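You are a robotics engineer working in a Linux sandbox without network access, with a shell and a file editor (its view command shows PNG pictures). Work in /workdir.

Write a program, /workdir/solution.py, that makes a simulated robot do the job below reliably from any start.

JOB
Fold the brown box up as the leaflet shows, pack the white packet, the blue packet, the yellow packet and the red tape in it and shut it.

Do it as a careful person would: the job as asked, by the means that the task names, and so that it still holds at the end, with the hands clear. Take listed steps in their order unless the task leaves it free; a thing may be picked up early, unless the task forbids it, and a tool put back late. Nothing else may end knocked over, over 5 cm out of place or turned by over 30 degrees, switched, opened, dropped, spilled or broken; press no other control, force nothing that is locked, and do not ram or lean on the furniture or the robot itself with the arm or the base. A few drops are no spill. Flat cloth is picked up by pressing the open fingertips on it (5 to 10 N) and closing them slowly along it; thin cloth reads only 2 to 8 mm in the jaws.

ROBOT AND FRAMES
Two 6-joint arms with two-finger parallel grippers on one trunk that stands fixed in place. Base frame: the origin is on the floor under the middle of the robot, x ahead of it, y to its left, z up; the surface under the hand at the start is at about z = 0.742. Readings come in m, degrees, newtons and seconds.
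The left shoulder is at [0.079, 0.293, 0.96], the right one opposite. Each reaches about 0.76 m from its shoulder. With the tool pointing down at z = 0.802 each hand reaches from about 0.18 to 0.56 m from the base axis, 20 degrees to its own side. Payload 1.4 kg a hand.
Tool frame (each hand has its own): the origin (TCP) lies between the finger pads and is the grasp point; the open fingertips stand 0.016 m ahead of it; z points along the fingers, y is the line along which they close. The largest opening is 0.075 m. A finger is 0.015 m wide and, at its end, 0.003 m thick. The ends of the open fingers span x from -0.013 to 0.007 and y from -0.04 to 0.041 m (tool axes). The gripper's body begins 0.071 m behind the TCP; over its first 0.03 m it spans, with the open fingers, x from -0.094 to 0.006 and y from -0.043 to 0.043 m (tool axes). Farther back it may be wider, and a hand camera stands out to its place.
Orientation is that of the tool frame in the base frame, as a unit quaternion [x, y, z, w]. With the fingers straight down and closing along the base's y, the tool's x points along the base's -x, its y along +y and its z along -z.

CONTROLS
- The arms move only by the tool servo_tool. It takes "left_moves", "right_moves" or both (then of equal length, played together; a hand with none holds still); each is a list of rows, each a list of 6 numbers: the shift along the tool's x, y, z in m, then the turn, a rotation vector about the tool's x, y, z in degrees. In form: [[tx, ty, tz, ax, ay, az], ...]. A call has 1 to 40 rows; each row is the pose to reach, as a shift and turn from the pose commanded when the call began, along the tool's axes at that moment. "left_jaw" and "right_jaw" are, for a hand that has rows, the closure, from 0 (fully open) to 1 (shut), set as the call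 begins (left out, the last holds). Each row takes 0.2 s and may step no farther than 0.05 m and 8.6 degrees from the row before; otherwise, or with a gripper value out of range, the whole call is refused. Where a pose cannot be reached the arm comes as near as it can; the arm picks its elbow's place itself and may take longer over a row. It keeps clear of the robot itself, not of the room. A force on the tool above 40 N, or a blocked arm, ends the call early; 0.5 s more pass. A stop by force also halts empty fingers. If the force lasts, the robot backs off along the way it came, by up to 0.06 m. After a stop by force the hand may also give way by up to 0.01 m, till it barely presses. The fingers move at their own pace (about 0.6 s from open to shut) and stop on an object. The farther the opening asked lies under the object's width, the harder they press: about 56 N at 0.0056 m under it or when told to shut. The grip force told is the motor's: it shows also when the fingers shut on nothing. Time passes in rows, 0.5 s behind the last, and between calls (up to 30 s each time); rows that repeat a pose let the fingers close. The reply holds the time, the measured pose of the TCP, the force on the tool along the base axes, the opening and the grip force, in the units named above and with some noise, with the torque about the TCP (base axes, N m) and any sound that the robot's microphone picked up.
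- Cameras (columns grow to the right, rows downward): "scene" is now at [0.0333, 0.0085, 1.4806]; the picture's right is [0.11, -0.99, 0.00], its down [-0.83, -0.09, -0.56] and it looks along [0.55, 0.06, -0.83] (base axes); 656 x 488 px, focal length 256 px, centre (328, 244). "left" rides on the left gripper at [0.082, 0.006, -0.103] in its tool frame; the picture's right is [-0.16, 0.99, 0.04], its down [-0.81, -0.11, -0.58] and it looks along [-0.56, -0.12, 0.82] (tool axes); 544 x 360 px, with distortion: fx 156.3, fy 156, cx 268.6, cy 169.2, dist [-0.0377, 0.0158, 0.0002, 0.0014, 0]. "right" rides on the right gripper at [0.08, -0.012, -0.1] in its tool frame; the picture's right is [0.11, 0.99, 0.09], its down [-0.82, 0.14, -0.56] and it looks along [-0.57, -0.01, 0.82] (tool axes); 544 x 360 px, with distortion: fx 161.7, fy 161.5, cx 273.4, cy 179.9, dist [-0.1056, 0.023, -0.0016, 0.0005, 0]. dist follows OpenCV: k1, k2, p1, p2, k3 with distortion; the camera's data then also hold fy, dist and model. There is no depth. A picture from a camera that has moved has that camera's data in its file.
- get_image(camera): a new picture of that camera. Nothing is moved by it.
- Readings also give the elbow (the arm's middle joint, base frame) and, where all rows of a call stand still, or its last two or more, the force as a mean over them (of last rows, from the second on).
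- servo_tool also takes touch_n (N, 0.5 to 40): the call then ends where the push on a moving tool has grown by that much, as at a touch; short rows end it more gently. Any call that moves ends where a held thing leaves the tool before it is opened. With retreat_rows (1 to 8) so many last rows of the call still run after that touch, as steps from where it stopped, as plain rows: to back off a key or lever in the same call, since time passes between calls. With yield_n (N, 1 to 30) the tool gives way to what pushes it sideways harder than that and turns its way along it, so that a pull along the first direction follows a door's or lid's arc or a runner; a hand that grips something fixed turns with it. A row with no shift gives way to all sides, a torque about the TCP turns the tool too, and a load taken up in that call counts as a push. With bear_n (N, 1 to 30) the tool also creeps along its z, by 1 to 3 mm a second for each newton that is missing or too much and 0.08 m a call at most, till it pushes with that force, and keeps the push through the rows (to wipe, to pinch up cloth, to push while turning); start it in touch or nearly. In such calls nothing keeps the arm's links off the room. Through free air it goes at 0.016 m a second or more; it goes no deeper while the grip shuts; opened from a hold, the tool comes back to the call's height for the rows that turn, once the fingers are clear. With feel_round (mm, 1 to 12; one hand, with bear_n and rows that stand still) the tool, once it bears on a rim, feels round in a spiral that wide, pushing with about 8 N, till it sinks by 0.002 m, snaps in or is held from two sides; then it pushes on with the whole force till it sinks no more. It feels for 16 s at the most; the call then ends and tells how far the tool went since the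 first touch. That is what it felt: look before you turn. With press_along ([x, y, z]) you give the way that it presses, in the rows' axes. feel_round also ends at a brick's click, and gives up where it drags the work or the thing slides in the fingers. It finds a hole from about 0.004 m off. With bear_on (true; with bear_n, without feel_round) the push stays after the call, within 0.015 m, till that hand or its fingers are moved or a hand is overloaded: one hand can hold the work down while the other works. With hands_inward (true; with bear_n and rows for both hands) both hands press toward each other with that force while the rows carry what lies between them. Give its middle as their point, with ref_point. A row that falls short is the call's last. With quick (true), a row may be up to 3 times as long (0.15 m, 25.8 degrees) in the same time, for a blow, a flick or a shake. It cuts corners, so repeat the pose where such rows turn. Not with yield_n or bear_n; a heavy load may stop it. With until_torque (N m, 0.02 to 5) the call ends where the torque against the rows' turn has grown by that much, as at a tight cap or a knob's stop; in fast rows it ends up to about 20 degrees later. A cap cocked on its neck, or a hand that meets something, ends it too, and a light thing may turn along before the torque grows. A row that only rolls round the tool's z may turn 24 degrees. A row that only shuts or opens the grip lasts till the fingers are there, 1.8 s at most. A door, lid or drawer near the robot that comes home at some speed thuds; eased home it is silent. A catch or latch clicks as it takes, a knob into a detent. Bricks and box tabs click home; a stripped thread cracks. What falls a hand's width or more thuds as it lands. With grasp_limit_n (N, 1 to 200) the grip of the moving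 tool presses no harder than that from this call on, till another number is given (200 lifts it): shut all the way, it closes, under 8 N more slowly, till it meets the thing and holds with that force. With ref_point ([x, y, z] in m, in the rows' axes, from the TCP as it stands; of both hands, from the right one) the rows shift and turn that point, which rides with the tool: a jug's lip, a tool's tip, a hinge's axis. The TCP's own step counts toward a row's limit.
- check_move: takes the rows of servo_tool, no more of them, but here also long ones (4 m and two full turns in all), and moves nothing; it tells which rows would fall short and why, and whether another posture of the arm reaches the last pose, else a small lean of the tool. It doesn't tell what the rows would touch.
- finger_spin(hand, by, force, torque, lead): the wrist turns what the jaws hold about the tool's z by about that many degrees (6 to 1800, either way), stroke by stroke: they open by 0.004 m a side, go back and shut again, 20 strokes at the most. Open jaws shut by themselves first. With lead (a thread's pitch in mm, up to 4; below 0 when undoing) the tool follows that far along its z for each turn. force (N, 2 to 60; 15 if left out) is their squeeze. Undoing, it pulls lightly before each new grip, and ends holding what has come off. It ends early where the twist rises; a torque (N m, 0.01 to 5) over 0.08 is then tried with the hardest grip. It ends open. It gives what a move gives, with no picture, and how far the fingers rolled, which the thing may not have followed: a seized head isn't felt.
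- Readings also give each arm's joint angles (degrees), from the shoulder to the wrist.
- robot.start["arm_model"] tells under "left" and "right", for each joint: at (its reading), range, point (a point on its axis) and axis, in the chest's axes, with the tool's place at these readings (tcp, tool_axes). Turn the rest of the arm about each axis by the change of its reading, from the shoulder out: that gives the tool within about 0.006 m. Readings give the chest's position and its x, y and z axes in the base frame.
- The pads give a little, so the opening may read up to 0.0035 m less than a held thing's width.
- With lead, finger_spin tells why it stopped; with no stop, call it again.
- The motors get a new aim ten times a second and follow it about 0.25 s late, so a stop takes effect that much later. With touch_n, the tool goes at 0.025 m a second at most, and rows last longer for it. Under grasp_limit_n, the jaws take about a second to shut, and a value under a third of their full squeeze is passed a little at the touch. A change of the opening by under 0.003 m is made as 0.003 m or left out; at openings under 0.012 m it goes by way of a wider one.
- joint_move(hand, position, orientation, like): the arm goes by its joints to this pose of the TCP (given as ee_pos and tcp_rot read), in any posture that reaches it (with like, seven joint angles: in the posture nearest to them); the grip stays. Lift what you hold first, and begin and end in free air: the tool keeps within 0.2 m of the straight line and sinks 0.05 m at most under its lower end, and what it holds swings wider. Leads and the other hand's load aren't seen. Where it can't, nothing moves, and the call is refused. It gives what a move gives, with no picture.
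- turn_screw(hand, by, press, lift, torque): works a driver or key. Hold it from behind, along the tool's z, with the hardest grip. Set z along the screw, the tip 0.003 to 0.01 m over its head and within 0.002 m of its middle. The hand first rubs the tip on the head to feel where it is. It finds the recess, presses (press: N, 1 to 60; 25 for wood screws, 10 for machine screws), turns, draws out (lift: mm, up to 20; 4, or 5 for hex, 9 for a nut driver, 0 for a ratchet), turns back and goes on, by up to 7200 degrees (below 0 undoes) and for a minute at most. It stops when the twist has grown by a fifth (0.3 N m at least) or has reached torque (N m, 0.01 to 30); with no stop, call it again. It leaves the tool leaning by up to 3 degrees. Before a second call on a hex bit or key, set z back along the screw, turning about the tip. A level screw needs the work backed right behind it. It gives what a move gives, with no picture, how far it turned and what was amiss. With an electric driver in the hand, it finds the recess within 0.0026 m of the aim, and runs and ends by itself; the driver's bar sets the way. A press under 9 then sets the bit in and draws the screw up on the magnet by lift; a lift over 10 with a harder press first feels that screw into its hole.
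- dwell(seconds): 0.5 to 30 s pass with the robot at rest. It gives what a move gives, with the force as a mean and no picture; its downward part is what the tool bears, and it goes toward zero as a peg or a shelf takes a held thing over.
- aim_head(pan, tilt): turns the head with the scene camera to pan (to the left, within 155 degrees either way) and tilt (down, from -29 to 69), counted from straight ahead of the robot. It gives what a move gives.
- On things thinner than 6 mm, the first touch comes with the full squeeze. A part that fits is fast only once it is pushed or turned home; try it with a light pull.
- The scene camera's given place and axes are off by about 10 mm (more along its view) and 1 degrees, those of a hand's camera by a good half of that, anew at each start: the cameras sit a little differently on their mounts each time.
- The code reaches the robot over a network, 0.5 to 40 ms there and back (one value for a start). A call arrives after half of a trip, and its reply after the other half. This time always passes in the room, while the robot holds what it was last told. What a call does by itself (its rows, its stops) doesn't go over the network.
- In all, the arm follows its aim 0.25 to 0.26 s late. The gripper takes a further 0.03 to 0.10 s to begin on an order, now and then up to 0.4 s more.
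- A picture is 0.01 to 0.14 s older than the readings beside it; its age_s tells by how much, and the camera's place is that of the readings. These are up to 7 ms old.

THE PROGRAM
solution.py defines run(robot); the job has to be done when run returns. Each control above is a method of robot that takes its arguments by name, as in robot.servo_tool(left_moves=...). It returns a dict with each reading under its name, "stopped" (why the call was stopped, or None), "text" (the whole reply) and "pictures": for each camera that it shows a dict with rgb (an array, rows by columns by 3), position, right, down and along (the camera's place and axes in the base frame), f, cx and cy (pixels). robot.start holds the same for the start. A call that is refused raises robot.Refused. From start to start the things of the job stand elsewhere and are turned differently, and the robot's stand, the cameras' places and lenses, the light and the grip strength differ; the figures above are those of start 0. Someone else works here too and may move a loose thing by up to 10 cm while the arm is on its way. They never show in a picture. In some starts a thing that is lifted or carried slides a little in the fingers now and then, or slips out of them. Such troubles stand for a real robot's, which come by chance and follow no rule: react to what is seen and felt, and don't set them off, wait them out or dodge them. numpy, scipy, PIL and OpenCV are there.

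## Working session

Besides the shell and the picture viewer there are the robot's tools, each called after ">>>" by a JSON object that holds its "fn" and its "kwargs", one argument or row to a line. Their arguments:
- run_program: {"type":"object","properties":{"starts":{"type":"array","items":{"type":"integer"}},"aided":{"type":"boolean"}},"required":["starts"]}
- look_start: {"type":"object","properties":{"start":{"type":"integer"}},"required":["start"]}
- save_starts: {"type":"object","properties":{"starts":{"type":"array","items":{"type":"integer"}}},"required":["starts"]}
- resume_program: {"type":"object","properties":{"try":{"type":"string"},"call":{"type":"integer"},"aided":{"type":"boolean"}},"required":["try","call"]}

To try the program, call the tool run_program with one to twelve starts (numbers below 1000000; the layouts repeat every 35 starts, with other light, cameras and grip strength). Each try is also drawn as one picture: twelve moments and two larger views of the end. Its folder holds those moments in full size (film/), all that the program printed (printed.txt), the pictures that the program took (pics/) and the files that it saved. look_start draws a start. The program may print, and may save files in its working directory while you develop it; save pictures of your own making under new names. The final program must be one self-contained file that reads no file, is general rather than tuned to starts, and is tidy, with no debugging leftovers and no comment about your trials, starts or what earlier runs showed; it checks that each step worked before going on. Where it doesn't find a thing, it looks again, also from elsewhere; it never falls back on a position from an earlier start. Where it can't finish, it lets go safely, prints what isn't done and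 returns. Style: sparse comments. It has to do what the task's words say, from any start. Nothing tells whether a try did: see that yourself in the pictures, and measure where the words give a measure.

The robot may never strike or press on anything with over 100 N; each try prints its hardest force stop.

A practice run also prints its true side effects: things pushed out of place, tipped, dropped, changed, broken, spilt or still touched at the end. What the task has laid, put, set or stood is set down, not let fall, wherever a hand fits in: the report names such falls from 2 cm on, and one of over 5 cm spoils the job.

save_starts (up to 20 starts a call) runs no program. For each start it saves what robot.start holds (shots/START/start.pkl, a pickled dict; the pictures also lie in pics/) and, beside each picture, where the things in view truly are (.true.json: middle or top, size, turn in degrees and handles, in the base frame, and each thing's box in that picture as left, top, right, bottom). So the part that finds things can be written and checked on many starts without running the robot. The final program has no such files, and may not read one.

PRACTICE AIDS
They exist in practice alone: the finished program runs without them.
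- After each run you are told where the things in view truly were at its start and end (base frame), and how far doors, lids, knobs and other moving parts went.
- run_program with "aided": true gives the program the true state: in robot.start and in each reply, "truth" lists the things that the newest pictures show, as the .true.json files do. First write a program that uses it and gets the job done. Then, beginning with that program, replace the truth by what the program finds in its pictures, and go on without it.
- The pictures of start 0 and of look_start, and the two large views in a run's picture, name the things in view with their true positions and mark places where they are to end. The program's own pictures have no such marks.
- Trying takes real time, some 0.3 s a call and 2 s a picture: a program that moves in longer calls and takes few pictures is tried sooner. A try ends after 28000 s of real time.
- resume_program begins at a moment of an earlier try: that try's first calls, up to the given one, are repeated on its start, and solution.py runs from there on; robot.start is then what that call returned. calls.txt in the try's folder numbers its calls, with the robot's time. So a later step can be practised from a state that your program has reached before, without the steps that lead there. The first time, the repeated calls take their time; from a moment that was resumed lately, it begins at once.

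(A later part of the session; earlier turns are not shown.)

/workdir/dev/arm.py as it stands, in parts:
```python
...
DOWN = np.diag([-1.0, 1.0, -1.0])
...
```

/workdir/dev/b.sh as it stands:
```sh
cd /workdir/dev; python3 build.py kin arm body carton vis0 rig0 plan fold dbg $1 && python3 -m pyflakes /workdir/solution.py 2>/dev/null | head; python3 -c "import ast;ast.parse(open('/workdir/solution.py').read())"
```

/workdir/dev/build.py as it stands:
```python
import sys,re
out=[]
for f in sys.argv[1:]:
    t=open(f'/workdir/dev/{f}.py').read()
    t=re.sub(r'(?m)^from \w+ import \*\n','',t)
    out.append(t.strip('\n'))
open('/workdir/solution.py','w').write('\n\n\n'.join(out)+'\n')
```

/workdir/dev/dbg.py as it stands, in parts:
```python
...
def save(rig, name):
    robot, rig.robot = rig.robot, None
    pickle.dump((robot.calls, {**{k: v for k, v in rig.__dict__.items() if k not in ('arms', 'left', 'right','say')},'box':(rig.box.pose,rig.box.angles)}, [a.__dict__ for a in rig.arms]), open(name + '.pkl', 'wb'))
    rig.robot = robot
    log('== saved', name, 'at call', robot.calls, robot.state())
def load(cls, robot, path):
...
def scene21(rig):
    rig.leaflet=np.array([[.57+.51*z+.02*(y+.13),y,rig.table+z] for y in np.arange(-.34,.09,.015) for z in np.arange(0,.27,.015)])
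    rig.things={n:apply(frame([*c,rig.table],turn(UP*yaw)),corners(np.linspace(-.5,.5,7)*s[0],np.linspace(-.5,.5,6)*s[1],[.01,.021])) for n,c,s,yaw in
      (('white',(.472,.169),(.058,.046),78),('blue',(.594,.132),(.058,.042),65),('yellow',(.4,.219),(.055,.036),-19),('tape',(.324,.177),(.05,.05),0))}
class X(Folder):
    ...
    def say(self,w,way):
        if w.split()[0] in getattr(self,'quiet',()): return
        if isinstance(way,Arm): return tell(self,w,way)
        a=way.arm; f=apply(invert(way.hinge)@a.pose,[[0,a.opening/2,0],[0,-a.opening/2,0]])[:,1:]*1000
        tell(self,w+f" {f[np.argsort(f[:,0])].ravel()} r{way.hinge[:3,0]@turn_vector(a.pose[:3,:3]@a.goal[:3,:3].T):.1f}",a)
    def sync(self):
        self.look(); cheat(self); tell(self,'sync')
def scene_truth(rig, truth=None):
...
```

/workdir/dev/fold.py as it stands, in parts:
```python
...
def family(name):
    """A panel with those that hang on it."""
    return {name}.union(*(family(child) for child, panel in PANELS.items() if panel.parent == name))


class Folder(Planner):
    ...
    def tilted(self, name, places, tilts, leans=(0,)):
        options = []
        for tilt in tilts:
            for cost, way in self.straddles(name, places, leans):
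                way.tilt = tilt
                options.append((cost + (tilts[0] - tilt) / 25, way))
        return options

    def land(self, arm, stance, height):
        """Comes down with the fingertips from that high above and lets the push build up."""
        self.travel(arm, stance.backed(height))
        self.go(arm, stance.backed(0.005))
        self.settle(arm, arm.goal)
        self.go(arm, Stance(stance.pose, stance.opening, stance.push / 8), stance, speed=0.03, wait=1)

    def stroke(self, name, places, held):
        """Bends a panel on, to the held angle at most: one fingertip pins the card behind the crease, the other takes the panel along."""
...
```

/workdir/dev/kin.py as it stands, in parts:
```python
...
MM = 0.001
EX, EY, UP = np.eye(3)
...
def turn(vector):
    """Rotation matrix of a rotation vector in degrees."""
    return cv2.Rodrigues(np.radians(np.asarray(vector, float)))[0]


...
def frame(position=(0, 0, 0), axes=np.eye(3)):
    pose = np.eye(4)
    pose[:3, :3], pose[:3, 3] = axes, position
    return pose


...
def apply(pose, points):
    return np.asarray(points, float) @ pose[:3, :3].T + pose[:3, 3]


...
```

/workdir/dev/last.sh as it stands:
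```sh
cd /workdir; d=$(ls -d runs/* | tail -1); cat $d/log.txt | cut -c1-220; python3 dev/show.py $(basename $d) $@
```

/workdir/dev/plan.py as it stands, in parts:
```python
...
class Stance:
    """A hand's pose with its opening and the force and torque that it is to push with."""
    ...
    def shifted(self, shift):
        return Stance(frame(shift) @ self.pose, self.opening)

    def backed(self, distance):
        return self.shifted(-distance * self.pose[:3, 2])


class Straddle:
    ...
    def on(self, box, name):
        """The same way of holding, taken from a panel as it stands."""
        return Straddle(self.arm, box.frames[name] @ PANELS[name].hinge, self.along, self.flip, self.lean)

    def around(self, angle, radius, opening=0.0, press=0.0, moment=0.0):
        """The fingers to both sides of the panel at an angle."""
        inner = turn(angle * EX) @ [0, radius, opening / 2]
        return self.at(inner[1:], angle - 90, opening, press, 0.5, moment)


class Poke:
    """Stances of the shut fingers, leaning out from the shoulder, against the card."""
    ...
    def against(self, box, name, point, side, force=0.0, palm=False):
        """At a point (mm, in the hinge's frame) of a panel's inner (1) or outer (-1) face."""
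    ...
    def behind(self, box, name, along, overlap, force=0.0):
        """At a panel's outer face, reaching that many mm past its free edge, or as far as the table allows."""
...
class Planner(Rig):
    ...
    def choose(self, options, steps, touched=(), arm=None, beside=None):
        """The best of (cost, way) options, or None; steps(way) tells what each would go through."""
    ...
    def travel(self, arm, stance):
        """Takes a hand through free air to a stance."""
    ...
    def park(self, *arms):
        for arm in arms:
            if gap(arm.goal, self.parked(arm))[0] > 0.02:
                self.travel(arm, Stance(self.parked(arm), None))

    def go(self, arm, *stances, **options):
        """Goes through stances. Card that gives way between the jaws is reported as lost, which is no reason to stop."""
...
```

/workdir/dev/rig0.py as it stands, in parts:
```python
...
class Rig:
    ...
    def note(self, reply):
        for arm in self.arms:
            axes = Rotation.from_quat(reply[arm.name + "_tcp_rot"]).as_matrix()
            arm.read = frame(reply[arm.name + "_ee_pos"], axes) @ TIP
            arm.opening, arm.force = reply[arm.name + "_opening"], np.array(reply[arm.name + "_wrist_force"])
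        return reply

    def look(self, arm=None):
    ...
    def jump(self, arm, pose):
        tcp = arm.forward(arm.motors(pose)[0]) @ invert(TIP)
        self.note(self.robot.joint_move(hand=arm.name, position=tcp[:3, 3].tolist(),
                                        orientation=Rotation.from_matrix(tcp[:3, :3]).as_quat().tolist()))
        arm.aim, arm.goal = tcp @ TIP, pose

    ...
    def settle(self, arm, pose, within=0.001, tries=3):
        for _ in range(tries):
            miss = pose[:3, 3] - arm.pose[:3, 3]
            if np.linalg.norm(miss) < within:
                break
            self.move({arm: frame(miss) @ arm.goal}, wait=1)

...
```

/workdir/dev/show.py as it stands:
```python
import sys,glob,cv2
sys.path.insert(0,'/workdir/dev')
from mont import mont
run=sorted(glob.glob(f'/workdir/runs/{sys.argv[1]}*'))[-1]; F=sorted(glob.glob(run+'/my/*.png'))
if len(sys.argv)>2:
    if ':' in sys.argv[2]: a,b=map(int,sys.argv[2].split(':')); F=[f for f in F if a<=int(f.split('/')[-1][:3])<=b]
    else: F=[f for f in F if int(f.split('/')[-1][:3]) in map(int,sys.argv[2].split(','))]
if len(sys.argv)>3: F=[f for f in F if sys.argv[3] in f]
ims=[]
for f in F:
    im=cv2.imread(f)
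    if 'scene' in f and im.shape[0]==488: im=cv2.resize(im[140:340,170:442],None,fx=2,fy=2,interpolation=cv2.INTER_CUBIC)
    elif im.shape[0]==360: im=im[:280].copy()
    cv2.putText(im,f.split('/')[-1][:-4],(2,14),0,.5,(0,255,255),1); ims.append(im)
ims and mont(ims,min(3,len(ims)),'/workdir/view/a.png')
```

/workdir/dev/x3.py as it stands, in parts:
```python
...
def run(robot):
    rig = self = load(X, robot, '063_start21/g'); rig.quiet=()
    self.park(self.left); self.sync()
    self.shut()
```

>>> {"fn": "resume_program", "kwargs": {
  "try": "063_start21",
  "call": 762,
  "aided": true
}}

```text
start 21: the program ran to its end; ended at 1519 s after 44 calls; force stops 0; side effects: kit box back is still touched; kit box lid is still touched; kit box front is still touched; picture: runs/064_start21/film.png
truly, at the start (base frame, m): brown box middle [0.386, -0.063, 0.75], turned 173.0 degrees; white packet middle [0.472, 0.172, 0.759], turned 78.0 degrees; brown box inside top [0.386, -0.065, 0.751], turned 173.0 degrees; blue packet middle [0.594, 0.135, 0.759], turned 65.0 degrees; yellow packet middle [0.4, 0.222, 0.758], turned -19.0 degrees; red tape middle [0.324, 0.18, 0.758], turned 21.0 degrees; brown box right side middle [0.27, -0.05, 0.75], turned to 0.0 degrees (shut 90.0, open 0.0); brown box right back ear middle [0.256, -0.171, 0.75], turned to 0.0 degrees (shut 90.0, open 0.0); brown box inner wall middle [0.407, 0.115, 0.75], turned to 0.0 degrees (shut 90.0, open 0.0); brown box wall top middle [0.404, 0.087, 0.75], turned to -0.0 degrees (shut 90.0, open 0.0); brown box right front ear middle [0.284, 0.072, 0.75], turned to -0.0 degrees (shut 90.0, open 0.0); brown box back wall middle [0.373, -0.185, 0.75], turned to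 -0.0 degrees (shut 90.0, open 0.0); brown box front wall middle [0.4, 0.058, 0.75], turned to -0.0 degrees (shut 90.0, open 0.0); small buffing wheel middle [0.301, 0.381, 0.755], turned -74.0 degrees; knurled nut middle [0.372, 0.382, 0.756], turned 108.0 degrees; large buffing wheel middle [0.226, 0.389, 0.755], turned -97.0 degrees
truly, at the end (base frame, m): brown box middle [0.427, -0.009, 0.773], turned 178.0 degrees; white packet middle [0.472, 0.172, 0.759], turned 78.0 degrees; brown box inside top [0.427, -0.01, 0.775], turned 178.0 degrees; blue packet middle [0.594, 0.135, 0.759], turned 65.0 degrees; yellow packet middle [0.374, 0.273, 0.758], turned -19.0 degrees; red tape middle [0.324, 0.18, 0.758], turned 21.0 degrees; brown box front wall middle [0.43, 0.091, 0.776], turned to 89.5 degrees (shut 90.0, open 0.0); brown box inner wall middle [0.43, 0.084, 0.778], turned to 94.1 degrees (shut 90.0, open 0.0); brown box back wall middle [0.425, -0.096, 0.821], turned to 91.1 degrees (shut 90.0, open 0.0); brown box wall top middle [0.431, 0.094, 0.801], turned to 85.1 degrees (shut 90.0, open 0.0); brown box right front ear middle [0.368, 0.09, 0.777], turned to 89.6 degrees (shut 90.0, open 0.0); brown box right back ear middle [0.36, -0.083, 0.819], turned to 107.2 degrees (shut 90.0, open 0.0); brown box left back ear middle [0.49, -0.087, 0.818], turned to 107.1 degrees (shut 90.0, open 0.0); brown box lid middle [0.427, -0.064, 0.933], turned to 1.7 degrees (shut 90.0, open 0.0); brown box right lid wing middle [0.344, -0.042, 0.932], turned to 99.1 degrees (shut 90.0, open 0.0); brown box left lid wing middle [0.512, -0.047, 0.93], turned to 97.0 degrees (shut 90.0, open 0.0)
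truly, parts that move: brown box right side turns from 90 (shut) to 0 (open) degrees: 0 at the start, 0 to 89.2 on the way, 89.2 at the end; brown box right back ear turns from 90 (shut) to 0 (open) degrees: 0 at the start, 0 to 112.1 on the way, 107.2 at the end; brown box inner wall turns from 90 (shut) to 0 (open) degrees: 0 at the start, 0 to 94.1 on the way, 94.1 at the end; brown box wall top turns from 90 (shut) to 0 (open) degrees: -0 at the start, -0 to 85.1 on the way, 85.1 at the end; brown box right front ear turns from 90 (shut) to 0 (open) degrees: -0 at the start, -0 to 89.6 on the way, 89.6 at the end; brown box back wall turns from 90 (shut) to 0 (open) degrees: -0 at the start, -0 to 91.3 on the way, 91.1 at the end; brown box front wall turns from 90 (shut) to 0 (open) degrees: -0 at the start, -0 to 89.5 on the way, 89.5 at the end; brown box lid flap turns from 90 (shut) to 0 (open) degrees: 98.2 at the start, 98.2 to 98.2 on the way, 98.2 at the end
```

```bash
cd /workdir && bash dev/last.sh
```

```text
764 sync: | box423,-18,750/175/0 Rw=99 flap=98
  choose {'reach': 1, 'things': 1} -1.00 ('left', [('lean', 0), ('roll', 180), ('bank', 35)])
  choose {'reach': 1, 'touched': 1} -1.00 ('right', [('lean', 0), ('roll', 180), ('bank', -30)])
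772 edge: r -5.0,334.1,1.7 e3,1,-0 F-2,1,4 | LFe=90 Ls=89 Lw=97 Rs=89 fw=90 in=94 lid=-2 top=85
773 edge: r -5.5,319.0,30.8 e2,-0,-0 F-1,1,-1 |
774 edge: r -7.6,299.3,83.4 e-0,1,-1 F1,0,-1 | box424,-15,750/176/0 lid=1
775 edge: r -7.7,267.9,130.1 e-0,2,-0 F-0,0,-1 | box424,-12,750/176/0 lid=5
776 edge: r -7.6,225.9,167.8 e-0,2,0 F0,1,-2 | lid=10
777 edge: r -7.6,175.7,194.2 e-0,3,1 F3,2,-2 | box424,-12,751/176/0 lid=11
778 edge: r -8.5,123.3,205.8 e-1,1,0 F-0,1,1 | box425,-8,780/176/18 bw=51 lid=8
779 edge: r -7.7,81.0,204.4 e-0,2,-1 F-1,1,1 | box425,-8,781/176/19 bw=66
780 edge: r -8.0,43.4,194.9 e-1,2,-1 F1,2,0 | box425,-8,783/176/20 LBe=89 bw=81
784 sync: | box424,-12,750/176/0 RFe=90 lid=0
  choose {'reach': 1, 'touched': 1} -1.00 ('right', [('lean', 0), ('roll', 180), ('bank', -38)])
  resync [-1.1 -1.7 -1.1 -1.5 -1.1  0.4]
787 round 77: r -8.7,127.3,106.7 e-9,-0,10 F-2,1,0 | box421,-11,750/175/0 bw=71 lid=6
788 round 87: r -2.8,106.5,104.1 e-3,-0,3 F1,1,-0 | box419,-11,750/173/0 bw=82
789 round 96: r -0.8,93.6,101.4 e-1,-1,0 F0,1,1 | LBe=90 bw=89
790 round 106: r -0.8,84.7,96.1 e-1,-2,-4 F0,2,1 | box424,-11,760/177/6 RBe=90 bw=90 lid=5
791 round 115: r 0.5,81.7,89.6 e0,4,-8 F0,2,1 | box424,-10,769/177/11 lid=2
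792 round 125: r -0.8,82.2,85.4 e-1,12,-8 F1,6,3 | box425,-10,767/177/10
793 round 134: r 0.7,84.3,78.4 e1,21,-10 F4,9,4 | box424,-10,764/177/8
794 round 144: r 1.3,87.2,68.7 e1,30,-13 F-1,11,4 | box424,-11,759/176/5
795 round 153: r 2.5,90.2,56.9 e2,37,-18 F2,13,4 | box423,-11,752/176/1 LBe=93 RBe=93 bw=91
796 round 163: r 2.6,90.8,51.6 e3,41,-17 F1,14,6 | box423,-11,750/176/0 LBe=98 RBe=98
797 round 172: r 2.9,90.6,51.2 e3,43,-9 F2,15,10 | LBe=100 RBe=100
798 round 182: r 2.7,90.0,50.2 e3,44,-2 F1,16,14 | LBe=107 RBe=107
800 press: r 2.8,89.7,50.7 e3,43,-4 F1,15,13 | LBe=109 RBe=109
801 press: r 2.8,89.2,50.5 e3,43,-4 F1,17,17 | box424,-11,750/176/0 LBe=110 RBe=110
802 press: r 3.2,88.5,50.3 e3,42,-4 F1,19,23 | LBe=111 RBe=111
== saved shut at call 804 box424,-11,750/176/0 LBe=112 LFe=90 Lw=97 RBe=112 Rw=99 bw=91 fw=90 in=94 lid=2 top=85
805 off: r -4.7,75.1,97.3 e-5,28,-7 F-0,8,3 | box427,-9,773/178/14 LBe=107 RBe=107
```

```bash
cd /workdir
cd dev && cat > x5.py <<'E'
from dbg import *
def run(robot):
    rig = self = load(X, robot, '062_start21/f'); rig.quiet=()
    self.things={}; self.sync(); scene_truth(self)
    B=self.box.pose
    def bent(b): return self.box.bent({'back wall':min(b-min(b/4,10),90),'lid':max(b-90,min(b/4,10))})
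    def ax(tilt,lean=0,flip=180): return B[:3,:3]@turn(tilt*EX)@turn(lean*EY)@turn(flip*UP)@DOWN
    self.park(self.right)
    pin=Stance(frame(apply(B,[0,-.045,.003]),ax(22)),0,np.r_[-16*UP,0,0,0])
    self.land(self.left,pin,.09); self.say('pin',self.left)
    A=ax(-25); out=A[:,1]*np.sign(A[:,1]@B[:3,1])
    def step(b,f=0,off=0):
        F=bent(b).frames['lid']
        if b<70: p=apply(F,[0,.3315,.001])+A[:,2]*np.interp(b,(10,50),(0,.018))
        else: p=apply(F,[0,.3315-.018,-.0015])
        return Stance(frame(p-out*.0375+off*B[:3,1],A),.075,np.r_[F[:3,:3]@[0,-f,min(b/12,1)],0,0,0])
    arm=self.right
    self.travel(arm,step(0,0,.008).shifted(.06*UP)); self.go(arm,step(0,0,.008)); self.settle(arm,arm.goal); self.say('start',arm)
    self.go(arm,step(0,3.5),wait=2); self.say('press',arm)
    for b in (5,10,20,30,40,50,60,70,80,90,100,110,120,128,135):
        self.go(arm,step(b,np.interp(b,(10,50),(3.5,0)))); self.say('up %d'%b,arm)
    self.robot.dwell(seconds=7); self.look(); self.say('held',arm)
    self.go(arm,*[step(b) for b in (120,110,100,90,80,70)]); self.go(arm,step(70).shifted(.05*UP)); self.say('off',arm)
    self.go(self.left,pin.backed(.09)); self.sync(); self.park(self.right,self.left); self.sync(); save(rig,'g')
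    B=self.box.pose
    stop=Stance(frame(apply(B,[0,-.104,-.0005]),ax(30)),0,np.r_[-12*UP,0,0,0])
    self.land(self.left,stop,.07)
    way=Poke(arm,B[:3,3],0,0); way.axes=ax(-38)
    def bent(b): return self.box.bent({'back wall':np.interp(b,(0,78,130),(0,54,90)),'lid':b-np.interp(b,(0,78,130),(0,54,90))})
    def step(b,f=0): return way.against(bent(b),'lid',(0,75),-1,f,True)
    self.travel(arm,step(65).shifted(.02*B[:3,1]))
    for b in (65,80,95,110,120,130,140,150,155,160,165,170,175,180):
        self.go(arm,step(b,np.interp(b,(78,135),(0,2.2))),speed=.04); self.say('round %d'%b,arm)
        if b in (140,160,170): self.look()
    for f in (6,10,16): self.go(arm,step(180,f),wait=10); self.say('press',arm)
    self.robot.dwell(seconds=10); self.look(); save(rig,'shut')
    self.go(arm,step(180),step(180).shifted(.05*UP),speed=.02); self.say('off',arm); self.look()
E
bash b.sh x5
```

```text
(no output)
```

>>> {"fn": "resume_program", "kwargs": {
  "try": "062_start21",
  "call": 741,
  "aided": true
}}

```text
start 21: the program ran to its end; ended at 1429 s after 28 calls; force stops 0; side effects: kit box is still touched; picture: runs/065_start21/film.png
truly, at the start (base frame, m): brown box middle [0.386, -0.063, 0.75], turned 173.0 degrees; white packet middle [0.472, 0.172, 0.759], turned 78.0 degrees; brown box inside top [0.386, -0.065, 0.751], turned 173.0 degrees; blue packet middle [0.594, 0.135, 0.759], turned 65.0 degrees; yellow packet middle [0.4, 0.222, 0.758], turned -19.0 degrees; red tape middle [0.324, 0.18, 0.758], turned 21.0 degrees; brown box right side middle [0.27, -0.05, 0.75], turned to 0.0 degrees (shut 90.0, open 0.0); brown box right back ear middle [0.256, -0.171, 0.75], turned to 0.0 degrees (shut 90.0, open 0.0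); brown box inner wall middle [0.407, 0.115, 0.75], turned to 0.0 degrees (shut 90.0, open 0.0); brown box wall top middle [0.404, 0.087, 0.75], turned to -0.0 degrees (shut 90.0, open 0.0); brown box right front ear middle [0.284, 0.072, 0.75], turned to -0.0 degrees (shut 90.0, open 0.0); brown box back wall middle [0.373, -0.185, 0.75], turned to -0.0 degrees (shut 90.0, open 0.0); brown box front wall middle [0.4, 0.058, 0.75], turned to -0.0 degrees (shut 90.0, open 0.0); small buffing wheel middle [0.301, 0.381, 0.755], turned -74.0 degrees; knurled nut middle [0.372, 0.382, 0.756], turned 108.0 degrees; large buffing wheel middle [0.226, 0.389, 0.755], turned -97.0 degrees
truly, at the end (base frame, m): brown box middle [0.428, -0.021, 0.75], turned 175.0 degrees; white packet middle [0.472, 0.172, 0.759], turned 78.0 degrees; brown box inside top [0.427, -0.023, 0.751], turned 175.0 degrees; blue packet middle [0.594, 0.135, 0.759], turned 65.0 degrees; yellow packet middle [0.374, 0.273, 0.758], turned -19.0 degrees; red tape middle [0.324, 0.18, 0.758], turned 21.0 degrees; brown box inner wall middle [0.435, 0.068, 0.776], turned to 94.1 degrees (shut 90.0, open 0.0); brown box front wall middle [0.436, 0.075, 0.776], turned to 89.5 degrees (shut 90.0, open 0.0); brown box wall top middle [0.436, 0.072, 0.801], turned to 85.1 degrees (shut 90.0, open 0.0); brown box right front ear middle [0.373, 0.077, 0.776], turned to 89.6 degrees (shut 90.0, open 0.0); brown box right side middle [0.336, -0.013, 0.776], turned to 89.2 degrees (shut 90.0, open 0.0); brown box left side middle [0.519, -0.029, 0.776], turned to 89.2 degrees (shut 90.0, open 0.0); brown box right back ear middle [0.356, -0.111, 0.776], turned to 84.9 degrees (shut 90.0, open 0.0); brown box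 left back ear middle [0.482, -0.123, 0.776], turned to 83.0 degrees (shut 90.0, open 0.0); brown box back wall middle [0.417, -0.143, 0.75], turned to -0.0 degrees (shut 90.0, open 0.0); box leaflet middle [0.665, -0.13, 0.881], turned -91.0 degrees
truly, parts that move: brown box right side turns from 90 (shut) to 0 (open) degrees: 0 at the start, 0 to 89.2 on the way, 89.2 at the end; brown box right back ear turns from 90 (shut) to 0 (open) degrees: 0 at the start, 0 to 84.9 on the way, 84.9 at the end; brown box inner wall turns from 90 (shut) to 0 (open) degrees: 0 at the start, 0 to 94.1 on the way, 94.1 at the end; brown box wall top turns from 90 (shut) to 0 (open) degrees: -0 at the start, -0 to 85.1 on the way, 85.1 at the end; brown box right front ear turns from 90 (shut) to 0 (open) degrees: -0 at the start, -0 to 89.6 on the way, 89.6 at the end; brown box back wall turns from 90 (shut) to 0 (open) degrees: -0 at the start, -0 to -0 on the way, -0 at the end; brown box front wall turns from 90 (shut) to 0 (open) degrees: -0 at the start, -0 to 89.5 on the way, 89.5 at the end; brown box lid flap turns from 90 (shut) to 0 (open) degrees: 98.2 at the start, 98.2 to 98.2 on the way, 98.2 at the end
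```

```bash
cd /workdir && bash dev/last.sh
```

```text
742 sync: | box428,-21,750/175/0 LBe=83 Lw=97 RBe=85 Rw=99 flap=98
749 pin: l 0.2,-47.0,4.8 e0,-2,2 F-1,-0,21 | LFe=90 Ls=89 Rs=89 fw=90 in=94 top=85
754 start: r -0.2,305.9,17.7 e3,-1,3 F-1,0,2 o74.9 |
755 press: r 3.8,294.7,19.0 e4,-3,2 F-0,3,0 o74.9 |
756 up 5: r 4.1,293.9,37.2 e4,-3,1 F-0,3,-1 o74.9 | lid=3
757 up 10: r 4.0,291.2,57.5 e4,-3,2 F-0,4,-1 o74.9 | lid=5
758 up 20: r 3.8,282.0,89.8 e4,-0,1 F2,2,0 o74.9 | lid=10
759 up 30: r 3.5,268.4,119.6 e4,4,-0 F-1,3,-1 o74.9 | lid=15
760 up 40: r 3.3,246.3,149.5 e3,5,1 F4,2,0 o74.9 | lid=27
761 up 50: r 2.8,216.0,176.2 e3,5,2 F1,2,-1 o74.9 | lid=43
762 up 60: r 0.8,179.1,200.5 e1,0,2 F1,1,-1 o74.9 |
763 up 70: r -0.0,144.1,216.6 e-0,-2,1 F4,0,-2 o74.9 |
764 up 80: r -0.7,105.7,228.4 e-1,-5,2 F-3,-1,1 o74.9 |
765 up 90: r -1.2,67.9,233.5 e-1,-5,2 F-3,-1,1 o74.9 |
766 up 100: r -1.2,30.0,230.9 e-1,-5,0 F4,2,-1 o74.9 |
767 up 110: r -0.7,3.7,222.7 e-1,-4,-1 F3,1,-2 o74.9 |
768 up 120: r 0.0,-22.2,210.7 e0,-3,-1 F2,1,-1 o74.9 |
  # 769 servo_tool  ['right hand out of reach, approached as far as the arm can: row 2 (row 2: the arm would meet the other arm; short by 0.006 m and 0.0 degrees)']
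```

View /workdir/runs/065_start21/film.png

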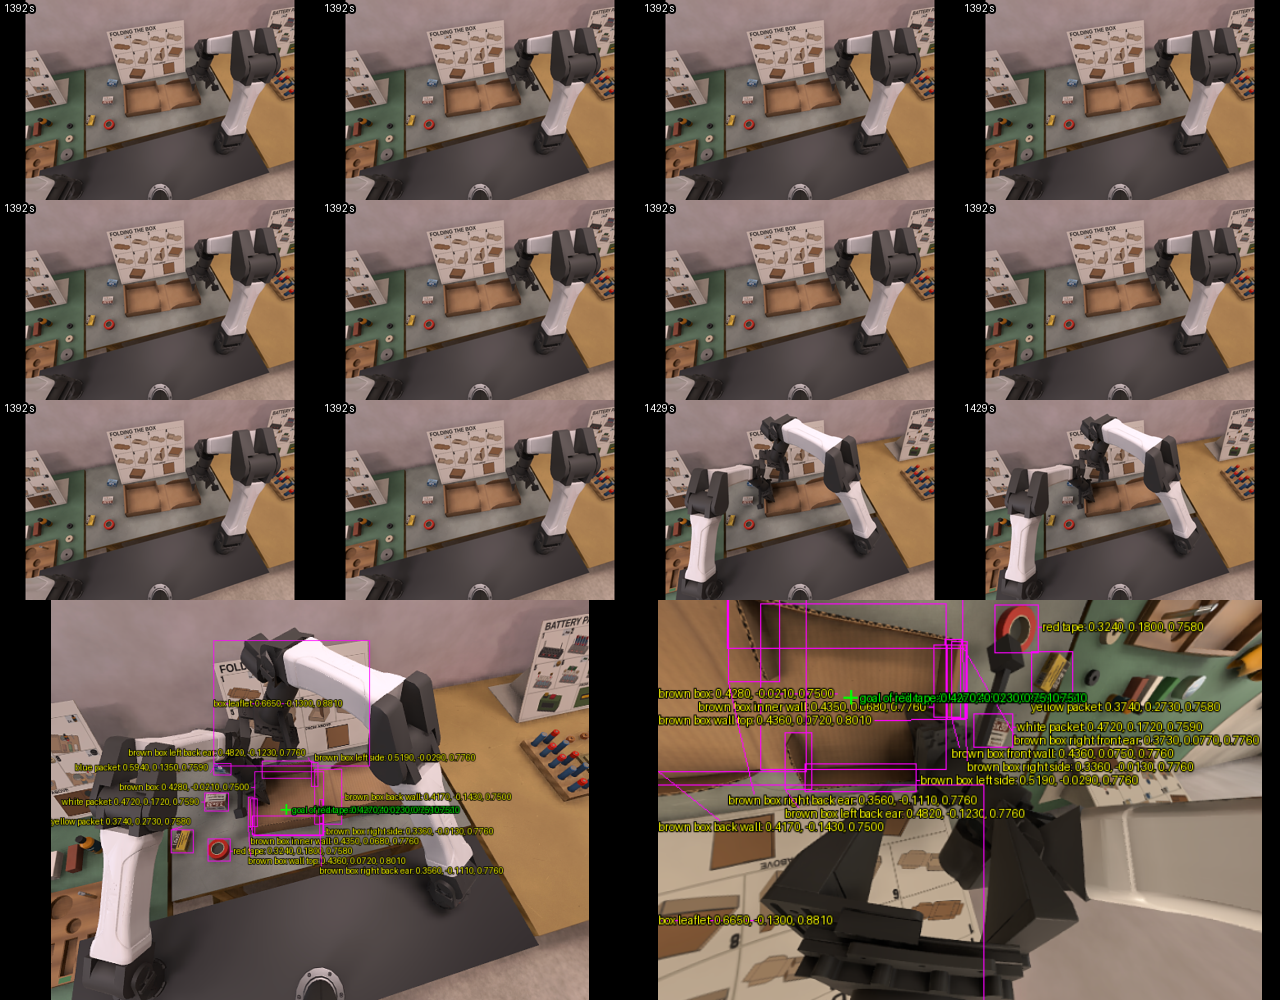

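```bash
cd /workdir
cd dev && python3 - <<'E'
s=open('x5.py').read()
a=s.index("    A=ax(-25)"); b=s.index("    self.go(self.left,pin.backed")
s=s[:a]+'''    arm=self.right
    way=Poke(arm,B[:3,3],0,0); way.axes=ax(-30)
    def step(b): return way.behind(bent(b),'lid',0,25)
    self.travel(arm,step(2))
    for b in (15,30,45,60,75,90,100,110,120,128,135):
        self.go(arm,step(b)); self.say('up %d'%b,arm)
    self.robot.dwell(seconds=7); self.look(); self.say('held',arm)
    self.go(arm,*[step(b) for b in (120,110,100,90,80,70,60)]); self.go(arm,step(60).shifted(.05*UP)); self.say('off',arm)
'''+s[b:]
s=s.replace('062_start21/f','063_start21/g').replace("self.things={}; self.sync(); scene_truth(self)","self.sync()")
open('x5.py','w').write(s)
E
bash b.sh x5
```

```text
(no output)
```

>>> {"fn": "resume_program", "kwargs": {
  "try": "063_start21",
  "call": 762,
  "aided": true
}}

```text
start 21: the program ran to its end; ended at 1530 s after 56 calls; force stops 0; side effects: kit box front is still touched; kit box lid is still touched; picture: runs/066_start21/film.png
truly, at the start (base frame, m): brown box middle [0.386, -0.063, 0.75], turned 173.0 degrees; white packet middle [0.472, 0.172, 0.759], turned 78.0 degrees; brown box inside top [0.386, -0.065, 0.751], turned 173.0 degrees; blue packet middle [0.594, 0.135, 0.759], turned 65.0 degrees; yellow packet middle [0.4, 0.222, 0.758], turned -19.0 degrees; red tape middle [0.324, 0.18, 0.758], turned 21.0 degrees; brown box right side middle [0.27, -0.05, 0.75], turned to 0.0 degrees (shut 90.0, open 0.0); brown box right back ear middle [0.256, -0.171, 0.75], turned to 0.0 degrees (shut 90.0, open 0.0); brown box inner wall middle [0.407, 0.115, 0.75], turned to 0.0 degrees (shut 90.0, open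 0.0); brown box wall top middle [0.404, 0.087, 0.75], turned to -0.0 degrees (shut 90.0, open 0.0); brown box right front ear middle [0.284, 0.072, 0.75], turned to -0.0 degrees (shut 90.0, open 0.0); brown box back wall middle [0.373, -0.185, 0.75], turned to -0.0 degrees (shut 90.0, open 0.0); brown box front wall middle [0.4, 0.058, 0.75], turned to -0.0 degrees (shut 90.0, open 0.0); small buffing wheel middle [0.301, 0.381, 0.755], turned -74.0 degrees; knurled nut middle [0.372, 0.382, 0.756], turned 108.0 degrees; large buffing wheel middle [0.226, 0.389, 0.755], turned -97.0 degrees
truly, at the end (base frame, m): brown box middle [0.421, -0.001, 0.75], turned 177.0 degrees; white packet middle [0.472, 0.172, 0.759], turned 78.0 degrees; brown box inside top [0.421, -0.003, 0.751], turned 177.0 degrees; blue packet middle [0.594, 0.135, 0.759], turned 65.0 degrees; yellow packet middle [0.374, 0.273, 0.758], turned -19.0 degrees; red tape middle [0.324, 0.18, 0.758], turned 21.0 degrees; brown box front wall middle [0.426, 0.096, 0.776], turned to 89.5 degrees (shut 90.0, open 0.0); brown box lid middle [0.42, -0.027, 0.85], turned to 63.9 degrees (shut 90.0, open 0.0); brown box inner wall middle [0.425, 0.088, 0.776], turned to 94.1 degrees (shut 90.0, open 0.0); brown box wall top middle [0.425, 0.092, 0.801], turned to 85.1 degrees (shut 90.0, open 0.0); brown box right front ear middle [0.363, 0.095, 0.776], turned to 89.6 degrees (shut 90.0, open 0.0); brown box right lid wing middle [0.337, -0.009, 0.835], turned to 99.1 degrees (shut 90.0, open 0.0); brown box left lid wing middle [0.505, -0.017, 0.835], turned to 97.0 degrees (shut 90.0, open 0.0); brown box lid flap middle [0.424, 0.059, 0.881], turned to 98.1 degrees (shut 90.0, open 0.0); brown box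 back wall middle [0.416, -0.101, 0.775], turned to 83.2 degrees (shut 90.0, open 0.0); brown box right back ear middle [0.353, -0.092, 0.776], turned to 89.1 degrees (shut 90.0, open 0.0)
truly, parts that move: brown box right side turns from 90 (shut) to 0 (open) degrees: 0 at the start, 0 to 89.2 on the way, 89.2 at the end; brown box right back ear turns from 90 (shut) to 0 (open) degrees: 0 at the start, 0 to 90 on the way, 89.1 at the end; brown box inner wall turns from 90 (shut) to 0 (open) degrees: 0 at the start, 0 to 94.1 on the way, 94.1 at the end; brown box wall top turns from 90 (shut) to 0 (open) degrees: -0 at the start, -0 to 85.1 on the way, 85.1 at the end; brown box right front ear turns from 90 (shut) to 0 (open) degrees: -0 at the start, -0 to 89.6 on the way, 89.6 at the end; brown box back wall turns from 90 (shut) to 0 (open) degrees: -0 at the start, -0 to 90.5 on the way, 83.2 at the end; brown box front wall turns from 90 (shut) to 0 (open) degrees: -0 at the start, -0 to 89.5 on the way, 89.5 at the end; brown box left side turns from 90 (shut) to 0 (open) degrees: 89 at the start, 88.9 to 89 on the way, 88.9 at the end
```

```bash
cd /workdir && bash dev/last.sh
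```

```text
763 sync: | box423,-18,750/175/0 LBe=84 Ls=89 RBe=86 RFe=90 Rs=89 bw=14 fw=90 in=94 lid=-2 top=85
767 pin: l 0.5,-47.6,4.6 e0,-3,2 F3,-1,18 |
769 up 15: r -7.2,318.6,29.7 e0,-1,-0 F-4,1,-1 | Lw=97 Rw=99 flap=98
770 up 30: r -6.3,299.7,82.5 e1,1,-1 F2,0,-2 | lid=1
771 up 45: r -6.9,268.3,131.1 e1,4,-0 F-2,3,-0 | lid=6
772 up 60: r -7.2,220.1,170.2 e0,2,-0 F1,1,0 | lid=10
773 up 75: r -7.6,165.5,195.1 e-0,3,-1 F-0,0,-2 | lid=11
774 up 90: r -7.6,112.0,204.0 e-0,2,-2 F1,2,-1 |
775 up 100: r -8.0,75.3,203.3 e-1,2,-1 F2,0,-2 |
776 up 110: r -7.7,49.7,197.1 e-0,3,-1 F3,2,-0 | lid=17
777 up 120: r -7.4,24.3,185.9 e0,2,-1 F0,2,-0 | lid=28
778 up 128: r -7.4,5.5,174.0 e0,2,-0 F1,2,1 | lid=36
779 up 135: r -7.5,-8.9,162.2 e-0,2,0 F4,2,2 | lid=43
781 held: r -7.5,-8.9,162.2 e-0,2,0 F4,2,2 |
783 off: r -7.1,217.7,220.9 e0,-0,0 F3,-1,-1 | lid=21
785 sync: | box420,-7,750/177/0
788 sync: |
== saved g at call 788 box420,-7,750/177/0 Rw=99 flap=98 lid=21
795 round 65: r 1.3,190.4,90.8 e1,-0,-1 F0,1,1 | bw=43
796 round 80: r -0.2,142.0,114.4 e-0,-1,-1 F0,1,-0 | box421,-7,750/177/0 RBe=87 bw=55 lid=23
797 round 95: r -0.6,114.0,120.7 e-1,-1,-1 F1,-0,-1 | box421,-1,750/177/0 RBe=88 bw=64 lid=25
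798 round 110: r 0.2,84.1,120.2 e0,-2,-1 F3,1,1 | RBe=89 bw=77 lid=28
799 round 120: r -0.3,66.5,115.5 e-0,-1,-1 F1,0,-0 | bw=84 lid=31
800 round 130: r -0.3,48.8,108.7 e-0,-1,-1 F0,2,2 | RBe=90 bw=90 lid=36
801 round 140: r -0.1,39.1,99.6 e-0,-1,-1 F0,1,2 | LBe=90 lid=47
803 round 150: r -0.2,31.3,90.0 e-0,-1,-0 F1,1,3 | lid=58
804 round 155: r -0.2,28.0,84.7 e-0,-2,0 F1,1,2 | lid=63
805 round 160: r -0.0,25.5,78.4 e-0,-1,-1 F-1,0,1 | lid=69
807 round 165: r -0.3,23.6,71.9 e-0,-1,-1 F2,1,2 | lid=75
808 round 170: r -0.2,22.6,65.6 e-0,-1,-1 F1,-0,2 | lid=80
810 round 175: r -0.4,21.4,59.3 e-0,-1,-1 F0,-0,3 | lid=86
811 round 180: r -0.5,21.6,54.1 e-0,0,-0 F1,1,4 | lid=90
812 press: r -0.7,22.1,52.1 e-1,0,-2 F-0,0,6 | lid=92
813 press: r -0.9,22.0,52.0 e-1,0,-2 F-0,-1,11 |
814 press: r -0.8,21.2,52.2 e-1,-0,-2 F1,1,15 |
== saved shut at call 816 box421,-1,750/177/0 LBe=90 RBe=90 RFe=90 Rw=99 bw=90 flap=99 fw=90 in=94 lid=92 top=85
817 off: r -0.3,21.4,102.7 e-0,-0,-2 F0,-0,-1 | RBe=89 bw=83 lid=64
```

```bash
cd /workdir
grep -E "sync|choose|held|off" runs/062_start21/log.txt | cut -c1-170; tail -12 runs/062_start21/solution.py
```

```text
  choose {'table': 1} -1.00 ('left', [('along', 0), ('flip', 0), ('lean', 0)])
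507 sync: | box379,-22,750/177/0 LBe=83 Ls=89 RBe=85 Rs=89 fw=89 in=92 top=87
  choose {'table': 1, 'reach': 2} -1.00 ('right', [('along', 0), ('flip', 0), ('lean', 0), ('tilt', 30)])
520 held [-21.6   2.9  13.6  23.7] r0.5: r -83.5,255.5,13.3 e-2,2,2 F-2,-1,22 o40.8 |
525 sync: |
  choose {'table': 1, 'reach': 2} -1.00 ('right', [('along', 0), ('flip', 0), ('lean', 0), ('tilt', 30)])
537 held [-20.7   2.7  28.   31.7] r0.8: r -91.1,255.4,17.2 e-3,2,2 F-2,-1,21 o56.7 |
542 sync: | Lw=26
  choose {'table': 1, 'reach': 2} -1.00 ('right', [('along', 0), ('flip', 0), ('lean', 0), ('tilt', 30)])
555 held [-18.9   4.1  16.9  26.2] r1.7: r -86.5,258.4,15.2 e-9,5,3 F-6,-1,18 o42.1 | box376,-20,750/174/0 Lw=60
560 sync: | box375,-19,750/174/0 Lw=36
  choose {'table': 1, 'reach': 2} -1.00 ('right', [('along', 0), ('flip', 0), ('lean', 0), ('tilt', 30)])
573 held [-32.8   0.3 -10.9  12.7] r-0.3: r -65.7,256.1,6.5 e1,3,-1 F-2,-0,23 o25.2 | Lw=122
578 sync: | Lw=71
  choose {'table': 1, 'reach': 2} -1.00 ('right', [('along', 0), ('flip', 0), ('lean', 0), ('tilt', 30)])
589 held [-47.6   2.4 -20.6   8.1] r0.5: r -53.4,255.6,5.2 e-3,3,1 F2,1,20 o27.6 | Lw=164
594 sync: | Lw=97
  choose {'things': 1} -1.00 ('left', [('along', 0), ('flip', 0), ('lean', 0)])
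602 sync: | box426,-24,750/174/0 fw=90 in=94 top=85
  choose {'table': 2, 'virtual': 3, 'reach': 6} -0.96 ('right', [('along', 15), ('flip', 0), ('lean', 0), ('tilt', 30)])
614 held [-18.7   3.5  14.5  23.4] r1.0: r 85.4,239.1,13.5 e5,1,2 F2,-1,26 o38.7 | box425,-24,750/174/0 Rw=6
619 sync: |
  choose {'table': 2, 'virtual': 3, 'reach': 6} -0.96 ('right', [('along', 15), ('flip', 0), ('lean', 0), ('tilt', 30)])
631 held [-18.7   3.5  28.7  32.2] r1.2: r 92.5,237.6,17.9 e5,-0,3 F2,1,27 o55.4 | box425,-23,750/174/0 Rw=50
636 sync: | Rw=26
  choose {'table': 1, 'reach': 2} -1.00 ('right', [('along', 0), ('flip', 0), ('lean', 0), ('tilt', 30)])
650 held [-16.5   4.2  18.   26.1] r2.4: r 88.3,250.9,15.2 e11,-2,3 F0,-0,24 o40.8 | box426,-22,750/175/0 Rw=76
655 sync: | box427,-23,750/175/0 Rw=43
  choose {'table': 1, 'reach': 2} -1.00 ('right', [('along', 0), ('flip', 0), ('lean', 0), ('tilt', 30)])
669 held [-32.6   3.6 -11.7  15.8] r0.4: r 65.4,252.7,9.7 e2,-0,2 F3,-0,25 o24.2 | box426,-22,750/175/0 Rw=136
674 sync: | box427,-23,750/175/0 Rw=80
  choose {'table': 1, 'reach': 2} -1.00 ('right', [('along', 0), ('flip', 0), ('lean', 0), ('tilt', 30)])
685 held [-48.5   2.4 -23.6   7.6] r0.3: r 51.4,251.3,5.0 e2,-2,1 F-1,-1,19 o25.5 | box426,-22,750/175/0 Rw=166
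690 sync: | box427,-23,750/175/0 Rw=99
  choose {'table': 1, 'things': 4, 'reach': 15} -0.93 ('right', [('along', 30), ('flip', 180), ('lean', 0), ('tilt', 30)])
700 held [-21.9   2.7  28.1  32.4] r0.7: r 29.3,333.1,17.5 e-1,2,1 F2,2,24 o58.2 | box427,-25,750/175/0 flap=51
705 sync: | box427,-24,750/175/0 flap=27
  choose {'table': 1, 'things': 4, 'reach': 15} -0.93 ('right', [('along', 30), ('flip', 180), ('lean', 0), ('tilt', 30)])
718 held [-27.3   2.5  -6.3  14.5] r-0.2: r 29.1,313.2,8.5 e-1,1,1 F1,2,26 o24.2 | box427,-25,750/175/0 flap=118
723 sync: | box427,-23,750/175/0 flap=69
  choose {'table': 1, 'touched': 4, 'things': 5, 'reach': 30} -0.79 ('right', [('along', 30), ('flip', 180), ('lean', 0), ('tilt', 30)])
736 held [-48.4   2.7 -23.3   8.3] r0.9: r 31.4,294.1,5.5 e1,2,1 F-0,-0,21 o25.7 | box427,-24,750/175/0 flap=166
741 sync: | box428,-21,750/175/0 flap=98
    self.park(self.other(way.arm)); S=[s for s,_ in steps(way)]; self.travel(way.arm,S[0])
    for s in S[1:]: self.go(way.arm,s,wait=3,speed=.04)
    self.sync()
def run(robot):
    rig = self = load(X, robot, '056_start21/e'); rig.quiet=('off','press')
    shift(self,frame([.01,0.06,0]))
    for name in ('left wing','right wing','flap'):
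        if name=='right wing': shift(self,frame([.05,-0.005,0]))
        for k in range(6):
            if self.box.angles[name]>92: break
            self.stroke(name,(0,-15,15,-30,30),168); self.sync()
        save(rig,name[0]); rig.quiet+=('tilt','squeeze')
```

```bash
cd /workdir/dev && cat > x5.py <<'E'
from dbg import *
def run(robot):
    rig = self = load(X, robot, '062_start21/r'); rig.quiet=('off','press','tilt','squeeze'); self.robot.calls=705
    self.note(robot.start); self.jump(self.right,self.right.pose)
    self.things={}; self.sync(); scene_truth(self); scene21(self)
    self.stroke('flap',(0,-15,15,-30,30),97); self.sync(); rig.quiet=()
    B=self.box.pose
    def ax(tilt,lean=0,flip=180): return B[:3,:3]@turn(tilt*EX)@turn(lean*EY)@turn(flip*UP)@DOWN
    pin=Stance(frame(apply(B,[0,-.045,.003]),ax(22)),0,np.r_[-16*UP,0,0,0])
    def steps(way):
        def grip(bend,opening=0.0,pull=0.0):
            box=self.box.bent({'back wall':bend,'flap':self.box.angles['flap']+4*(opening==0)})
            return Stance(way.on(box,'flap').around(0,18,opening).pose,opening*MM,np.r_[box.frames['lid'][:3,:3]@[0,pull,pull/4],0,0,0]),box
        return [(grip(0,24)[0].backed(.04),self.box),grip(0,24),grip(0)]+[grip(b,0,4) for b in np.linspace(0,way.tilt,7)[1:]]
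    way=self.choose(self.tilted('flap',(0,),(60,50),(0,-15,15,-30,30)),steps,family('lid'),self.right,[pin])
    arm=self.right; path=[s for s,_ in steps(way)]
    self.travel(arm,path[0])
    self.land(self.left,pin,.09); self.say('pin',self.left)
    self.go(arm,path[1]); self.go(arm,path[2],wait=3); self.say('pinch',arm)
    for s in path[3:]: self.go(arm,s); self.say('up',arm)
    self.robot.dwell(seconds=7)
    self.go(arm,Stance(s.pose,0)); self.go(arm,Stance(s.pose,.03),wait=2); self.go(arm,Stance(s.pose,.03).backed(.04)); self.sync()
    def bent(b): return self.box.bent({'back wall':min(b-min(b/4,10),90),'lid':max(b-90,min(b/4,10))})
    way=Poke(arm,B[:3,3],0,0); way.axes=ax(-30)
    def step(b): return way.behind(bent(b),'lid',0,25)
    self.travel(arm,step(8))
    self.go(arm,*[step(b) for b in range(15,136,5)]); self.say('up',arm)
    self.robot.dwell(seconds=7); self.look(); self.say('held',arm)
    self.go(arm,*[step(b) for b in (120,110,100,90,80,70,60,50)]); self.go(arm,step(50).backed(.05)); self.say('off',arm)
    self.go(self.left,pin.backed(.09)); self.sync(); self.park(self.right,self.left); self.sync(); save(rig,'g')
E
bash b.sh x5
```

```text
(no output)
```

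>>> {"fn": "resume_program", "kwargs": {
  "try": "062_start21",
  "call": 705,
  "aided": true
}}

```text
start 21: the program ran to its end; ended at 1431 s after 46 calls; force stops 0; side effects: none; picture: runs/067_start21/film.png
truly, at the start (base frame, m): brown box middle [0.386, -0.063, 0.75], turned 173.0 degrees; white packet middle [0.472, 0.172, 0.759], turned 78.0 degrees; brown box inside top [0.386, -0.065, 0.751], turned 173.0 degrees; blue packet middle [0.594, 0.135, 0.759], turned 65.0 degrees; yellow packet middle [0.4, 0.222, 0.758], turned -19.0 degrees; red tape middle [0.324, 0.18, 0.758], turned 21.0 degrees; brown box right side middle [0.27, -0.05, 0.75], turned to 0.0 degrees (shut 90.0, open 0.0); brown box right back ear middle [0.256, -0.171, 0.75], turned to 0.0 degrees (shut 90.0, open 0.0); brown box inner wall middle [0.407, 0.115, 0.75], turned to 0.0 degrees (shut 90.0, open 0.0); brown box wall top middle [0.404, 0.087, 0.75], turned to -0.0 degrees (shut 90.0, open 0.0); brown box right front ear middle [0.284, 0.072, 0.75], turned to -0.0 degrees (shut 90.0, open 0.0); brown box back wall middle [0.373, -0.185, 0.75], turned to -0.0 degrees (shut 90.0, open 0.0); brown box front wall middle [0.4, 0.058, 0.75], turned to -0.0 degrees (shut 90.0, open 0.0); small buffing wheel middle [0.301, 0.381, 0.755], turned -74.0 degrees; knurled nut middle [0.372, 0.382, 0.756], turned 108.0 degrees; large buffing wheel middle [0.226, 0.389, 0.755], turned -97.0 degrees
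truly, at the end (base frame, m): brown box middle [0.425, -0.012, 0.75], turned 177.0 degrees; white packet middle [0.472, 0.172, 0.759], turned 78.0 degrees; brown box inside top [0.425, -0.014, 0.751], turned 177.0 degrees; blue packet middle [0.594, 0.135, 0.759], turned 65.0 degrees; yellow packet middle [0.374, 0.273, 0.758], turned -19.0 degrees; red tape middle [0.324, 0.18, 0.758], turned 21.0 degrees; polishing case middle [0.211, 0.621, 0.785], turned -91.0 degrees; large buffing wheel middle [0.226, 0.389, 0.755], turned -97.0 degrees; small buffing wheel middle [0.301, 0.381, 0.755], turned -74.0 degrees; oil bottle middle [0.413, 0.492, 0.786], turned -107.0 degrees; brown polish bar middle [0.396, 0.544, 0.76], turned -87.0 degrees; white polish bar middle [0.39, 0.594, 0.76], turned -89.0 degrees; knurled nut middle [0.372, 0.382, 0.756], turned 108.0 degrees; brown box lid flap middle [0.404, -0.354, 0.785], turned to 49.3 degrees (shut 90.0, open 0.0); green polish bar middle [0.392, 0.671, 0.76], turned -104.0 degrees; brown box right lid wing middle [0.327, -0.247, 0.782], turned to 99.2 degrees (shut 90.0, open 0.0)
truly, parts that move: brown box right side turns from 90 (shut) to 0 (open) degrees: 0 at the start, 0 to 89.3 on the way, 89.2 at the end; brown box right back ear turns from 90 (shut) to 0 (open) degrees: 0 at the start, 0 to 86.7 on the way, 85.5 at the end; brown box inner wall turns from 90 (shut) to 0 (open) degrees: 0 at the start, 0 to 94.1 on the way, 94.1 at the end; brown box wall top turns from 90 (shut) to 0 (open) degrees: -0 at the start, -0 to 88.6 on the way, 85.1 at the end; brown box right front ear turns from 90 (shut) to 0 (open) degrees: -0 at the start, -0 to -0 on the way, -0 at the end; brown box back wall turns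 from 90 (shut) to 0 (open) degrees: -0 at the start, -0.1 to 11.9 on the way, 6.9 at the end; brown box front wall turns from 90 (shut) to 0 (open) degrees: -0 at the start, -0 to 89.8 on the way, 89.5 at the end; brown box left side turns from 90 (shut) to 0 (open) degrees: 89.3 at the start, 89 to 89.3 on the way, 89 at the end
```

```bash
cd /workdir && bash dev/last.sh
```

```text
707 sync: | box427,-24,750/175/0 LBe=83 Lw=97 RBe=85 Rw=99 flap=27
  choose {'table': 1, 'reach': 15, 'things': 4} -0.93 ('right', [('along', 30), ('flip', 180), ('lean', 0), ('tilt', 30)])
717 held [-28.1   2.4   7.8  22.8] r-0.4: r 30.3,319.8,12.6 e0,0,1 F2,2,26 o41.3 | box427,-25,750/175/0 flap=95
722 sync: | box427,-22,750/175/0 flap=47
  choose {'reach': 5, 'touched': 1} -0.75 ('right', [('along', 0), ('flip', 180), ('lean', 15), ('tilt', 60)])
726 pin: l 0.2,-47.4,4.8 e0,-2,2 F-1,-1,19 | Ls=89 Rs=89 fw=89 in=94 top=85
728 pinch: r 0.4,340.1,16.1 e0,-2,1 F-1,1,1 o2.1 | flap=50
729 up: r 0.2,336.2,58.2 e0,-0,0 F-4,-0,-3 o2.1 | box427,-23,750/175/0 flap=49 lid=4
730 up: r -0.2,322.1,99.4 e-0,-0,1 F-0,-2,-5 o2.1 | box428,-23,750/175/0 flap=48 fw=90 lid=9
731 up: r 0.6,302.0,136.2 e1,0,-0 F-1,-1,-4 o2.1 | box427,-23,750/175/0 fw=89 lid=11
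732 up: r 0.5,276.2,169.3 e1,1,-1 F-1,-1,-4 o2.1 |
733 up: r -0.1,243.5,197.3 e-0,1,-1 F3,-1,-6 o2.1 | RBe=86
734 up: r 0.7,206.3,220.1 e1,0,-1 F3,2,-5 o2.1 | RBe=87
739 sync: | LBe=84 RBe=86 bw=12 lid=-4
742 up: r -8.3,-11.5,162.6 e-1,-0,1 F1,0,0 | bw=6
744 held: r -8.3,-11.5,162.6 e-1,-0,1 F1,0,0 |
746 off: r -7.2,276.5,187.8 e0,1,-1 F1,-0,0 | flap=49 fw=90
748 sync: | box425,-12,750/177/0 lid=-3
751 sync: |
== saved g at call 751 box425,-12,750/177/0 Rw=99 flap=49
```

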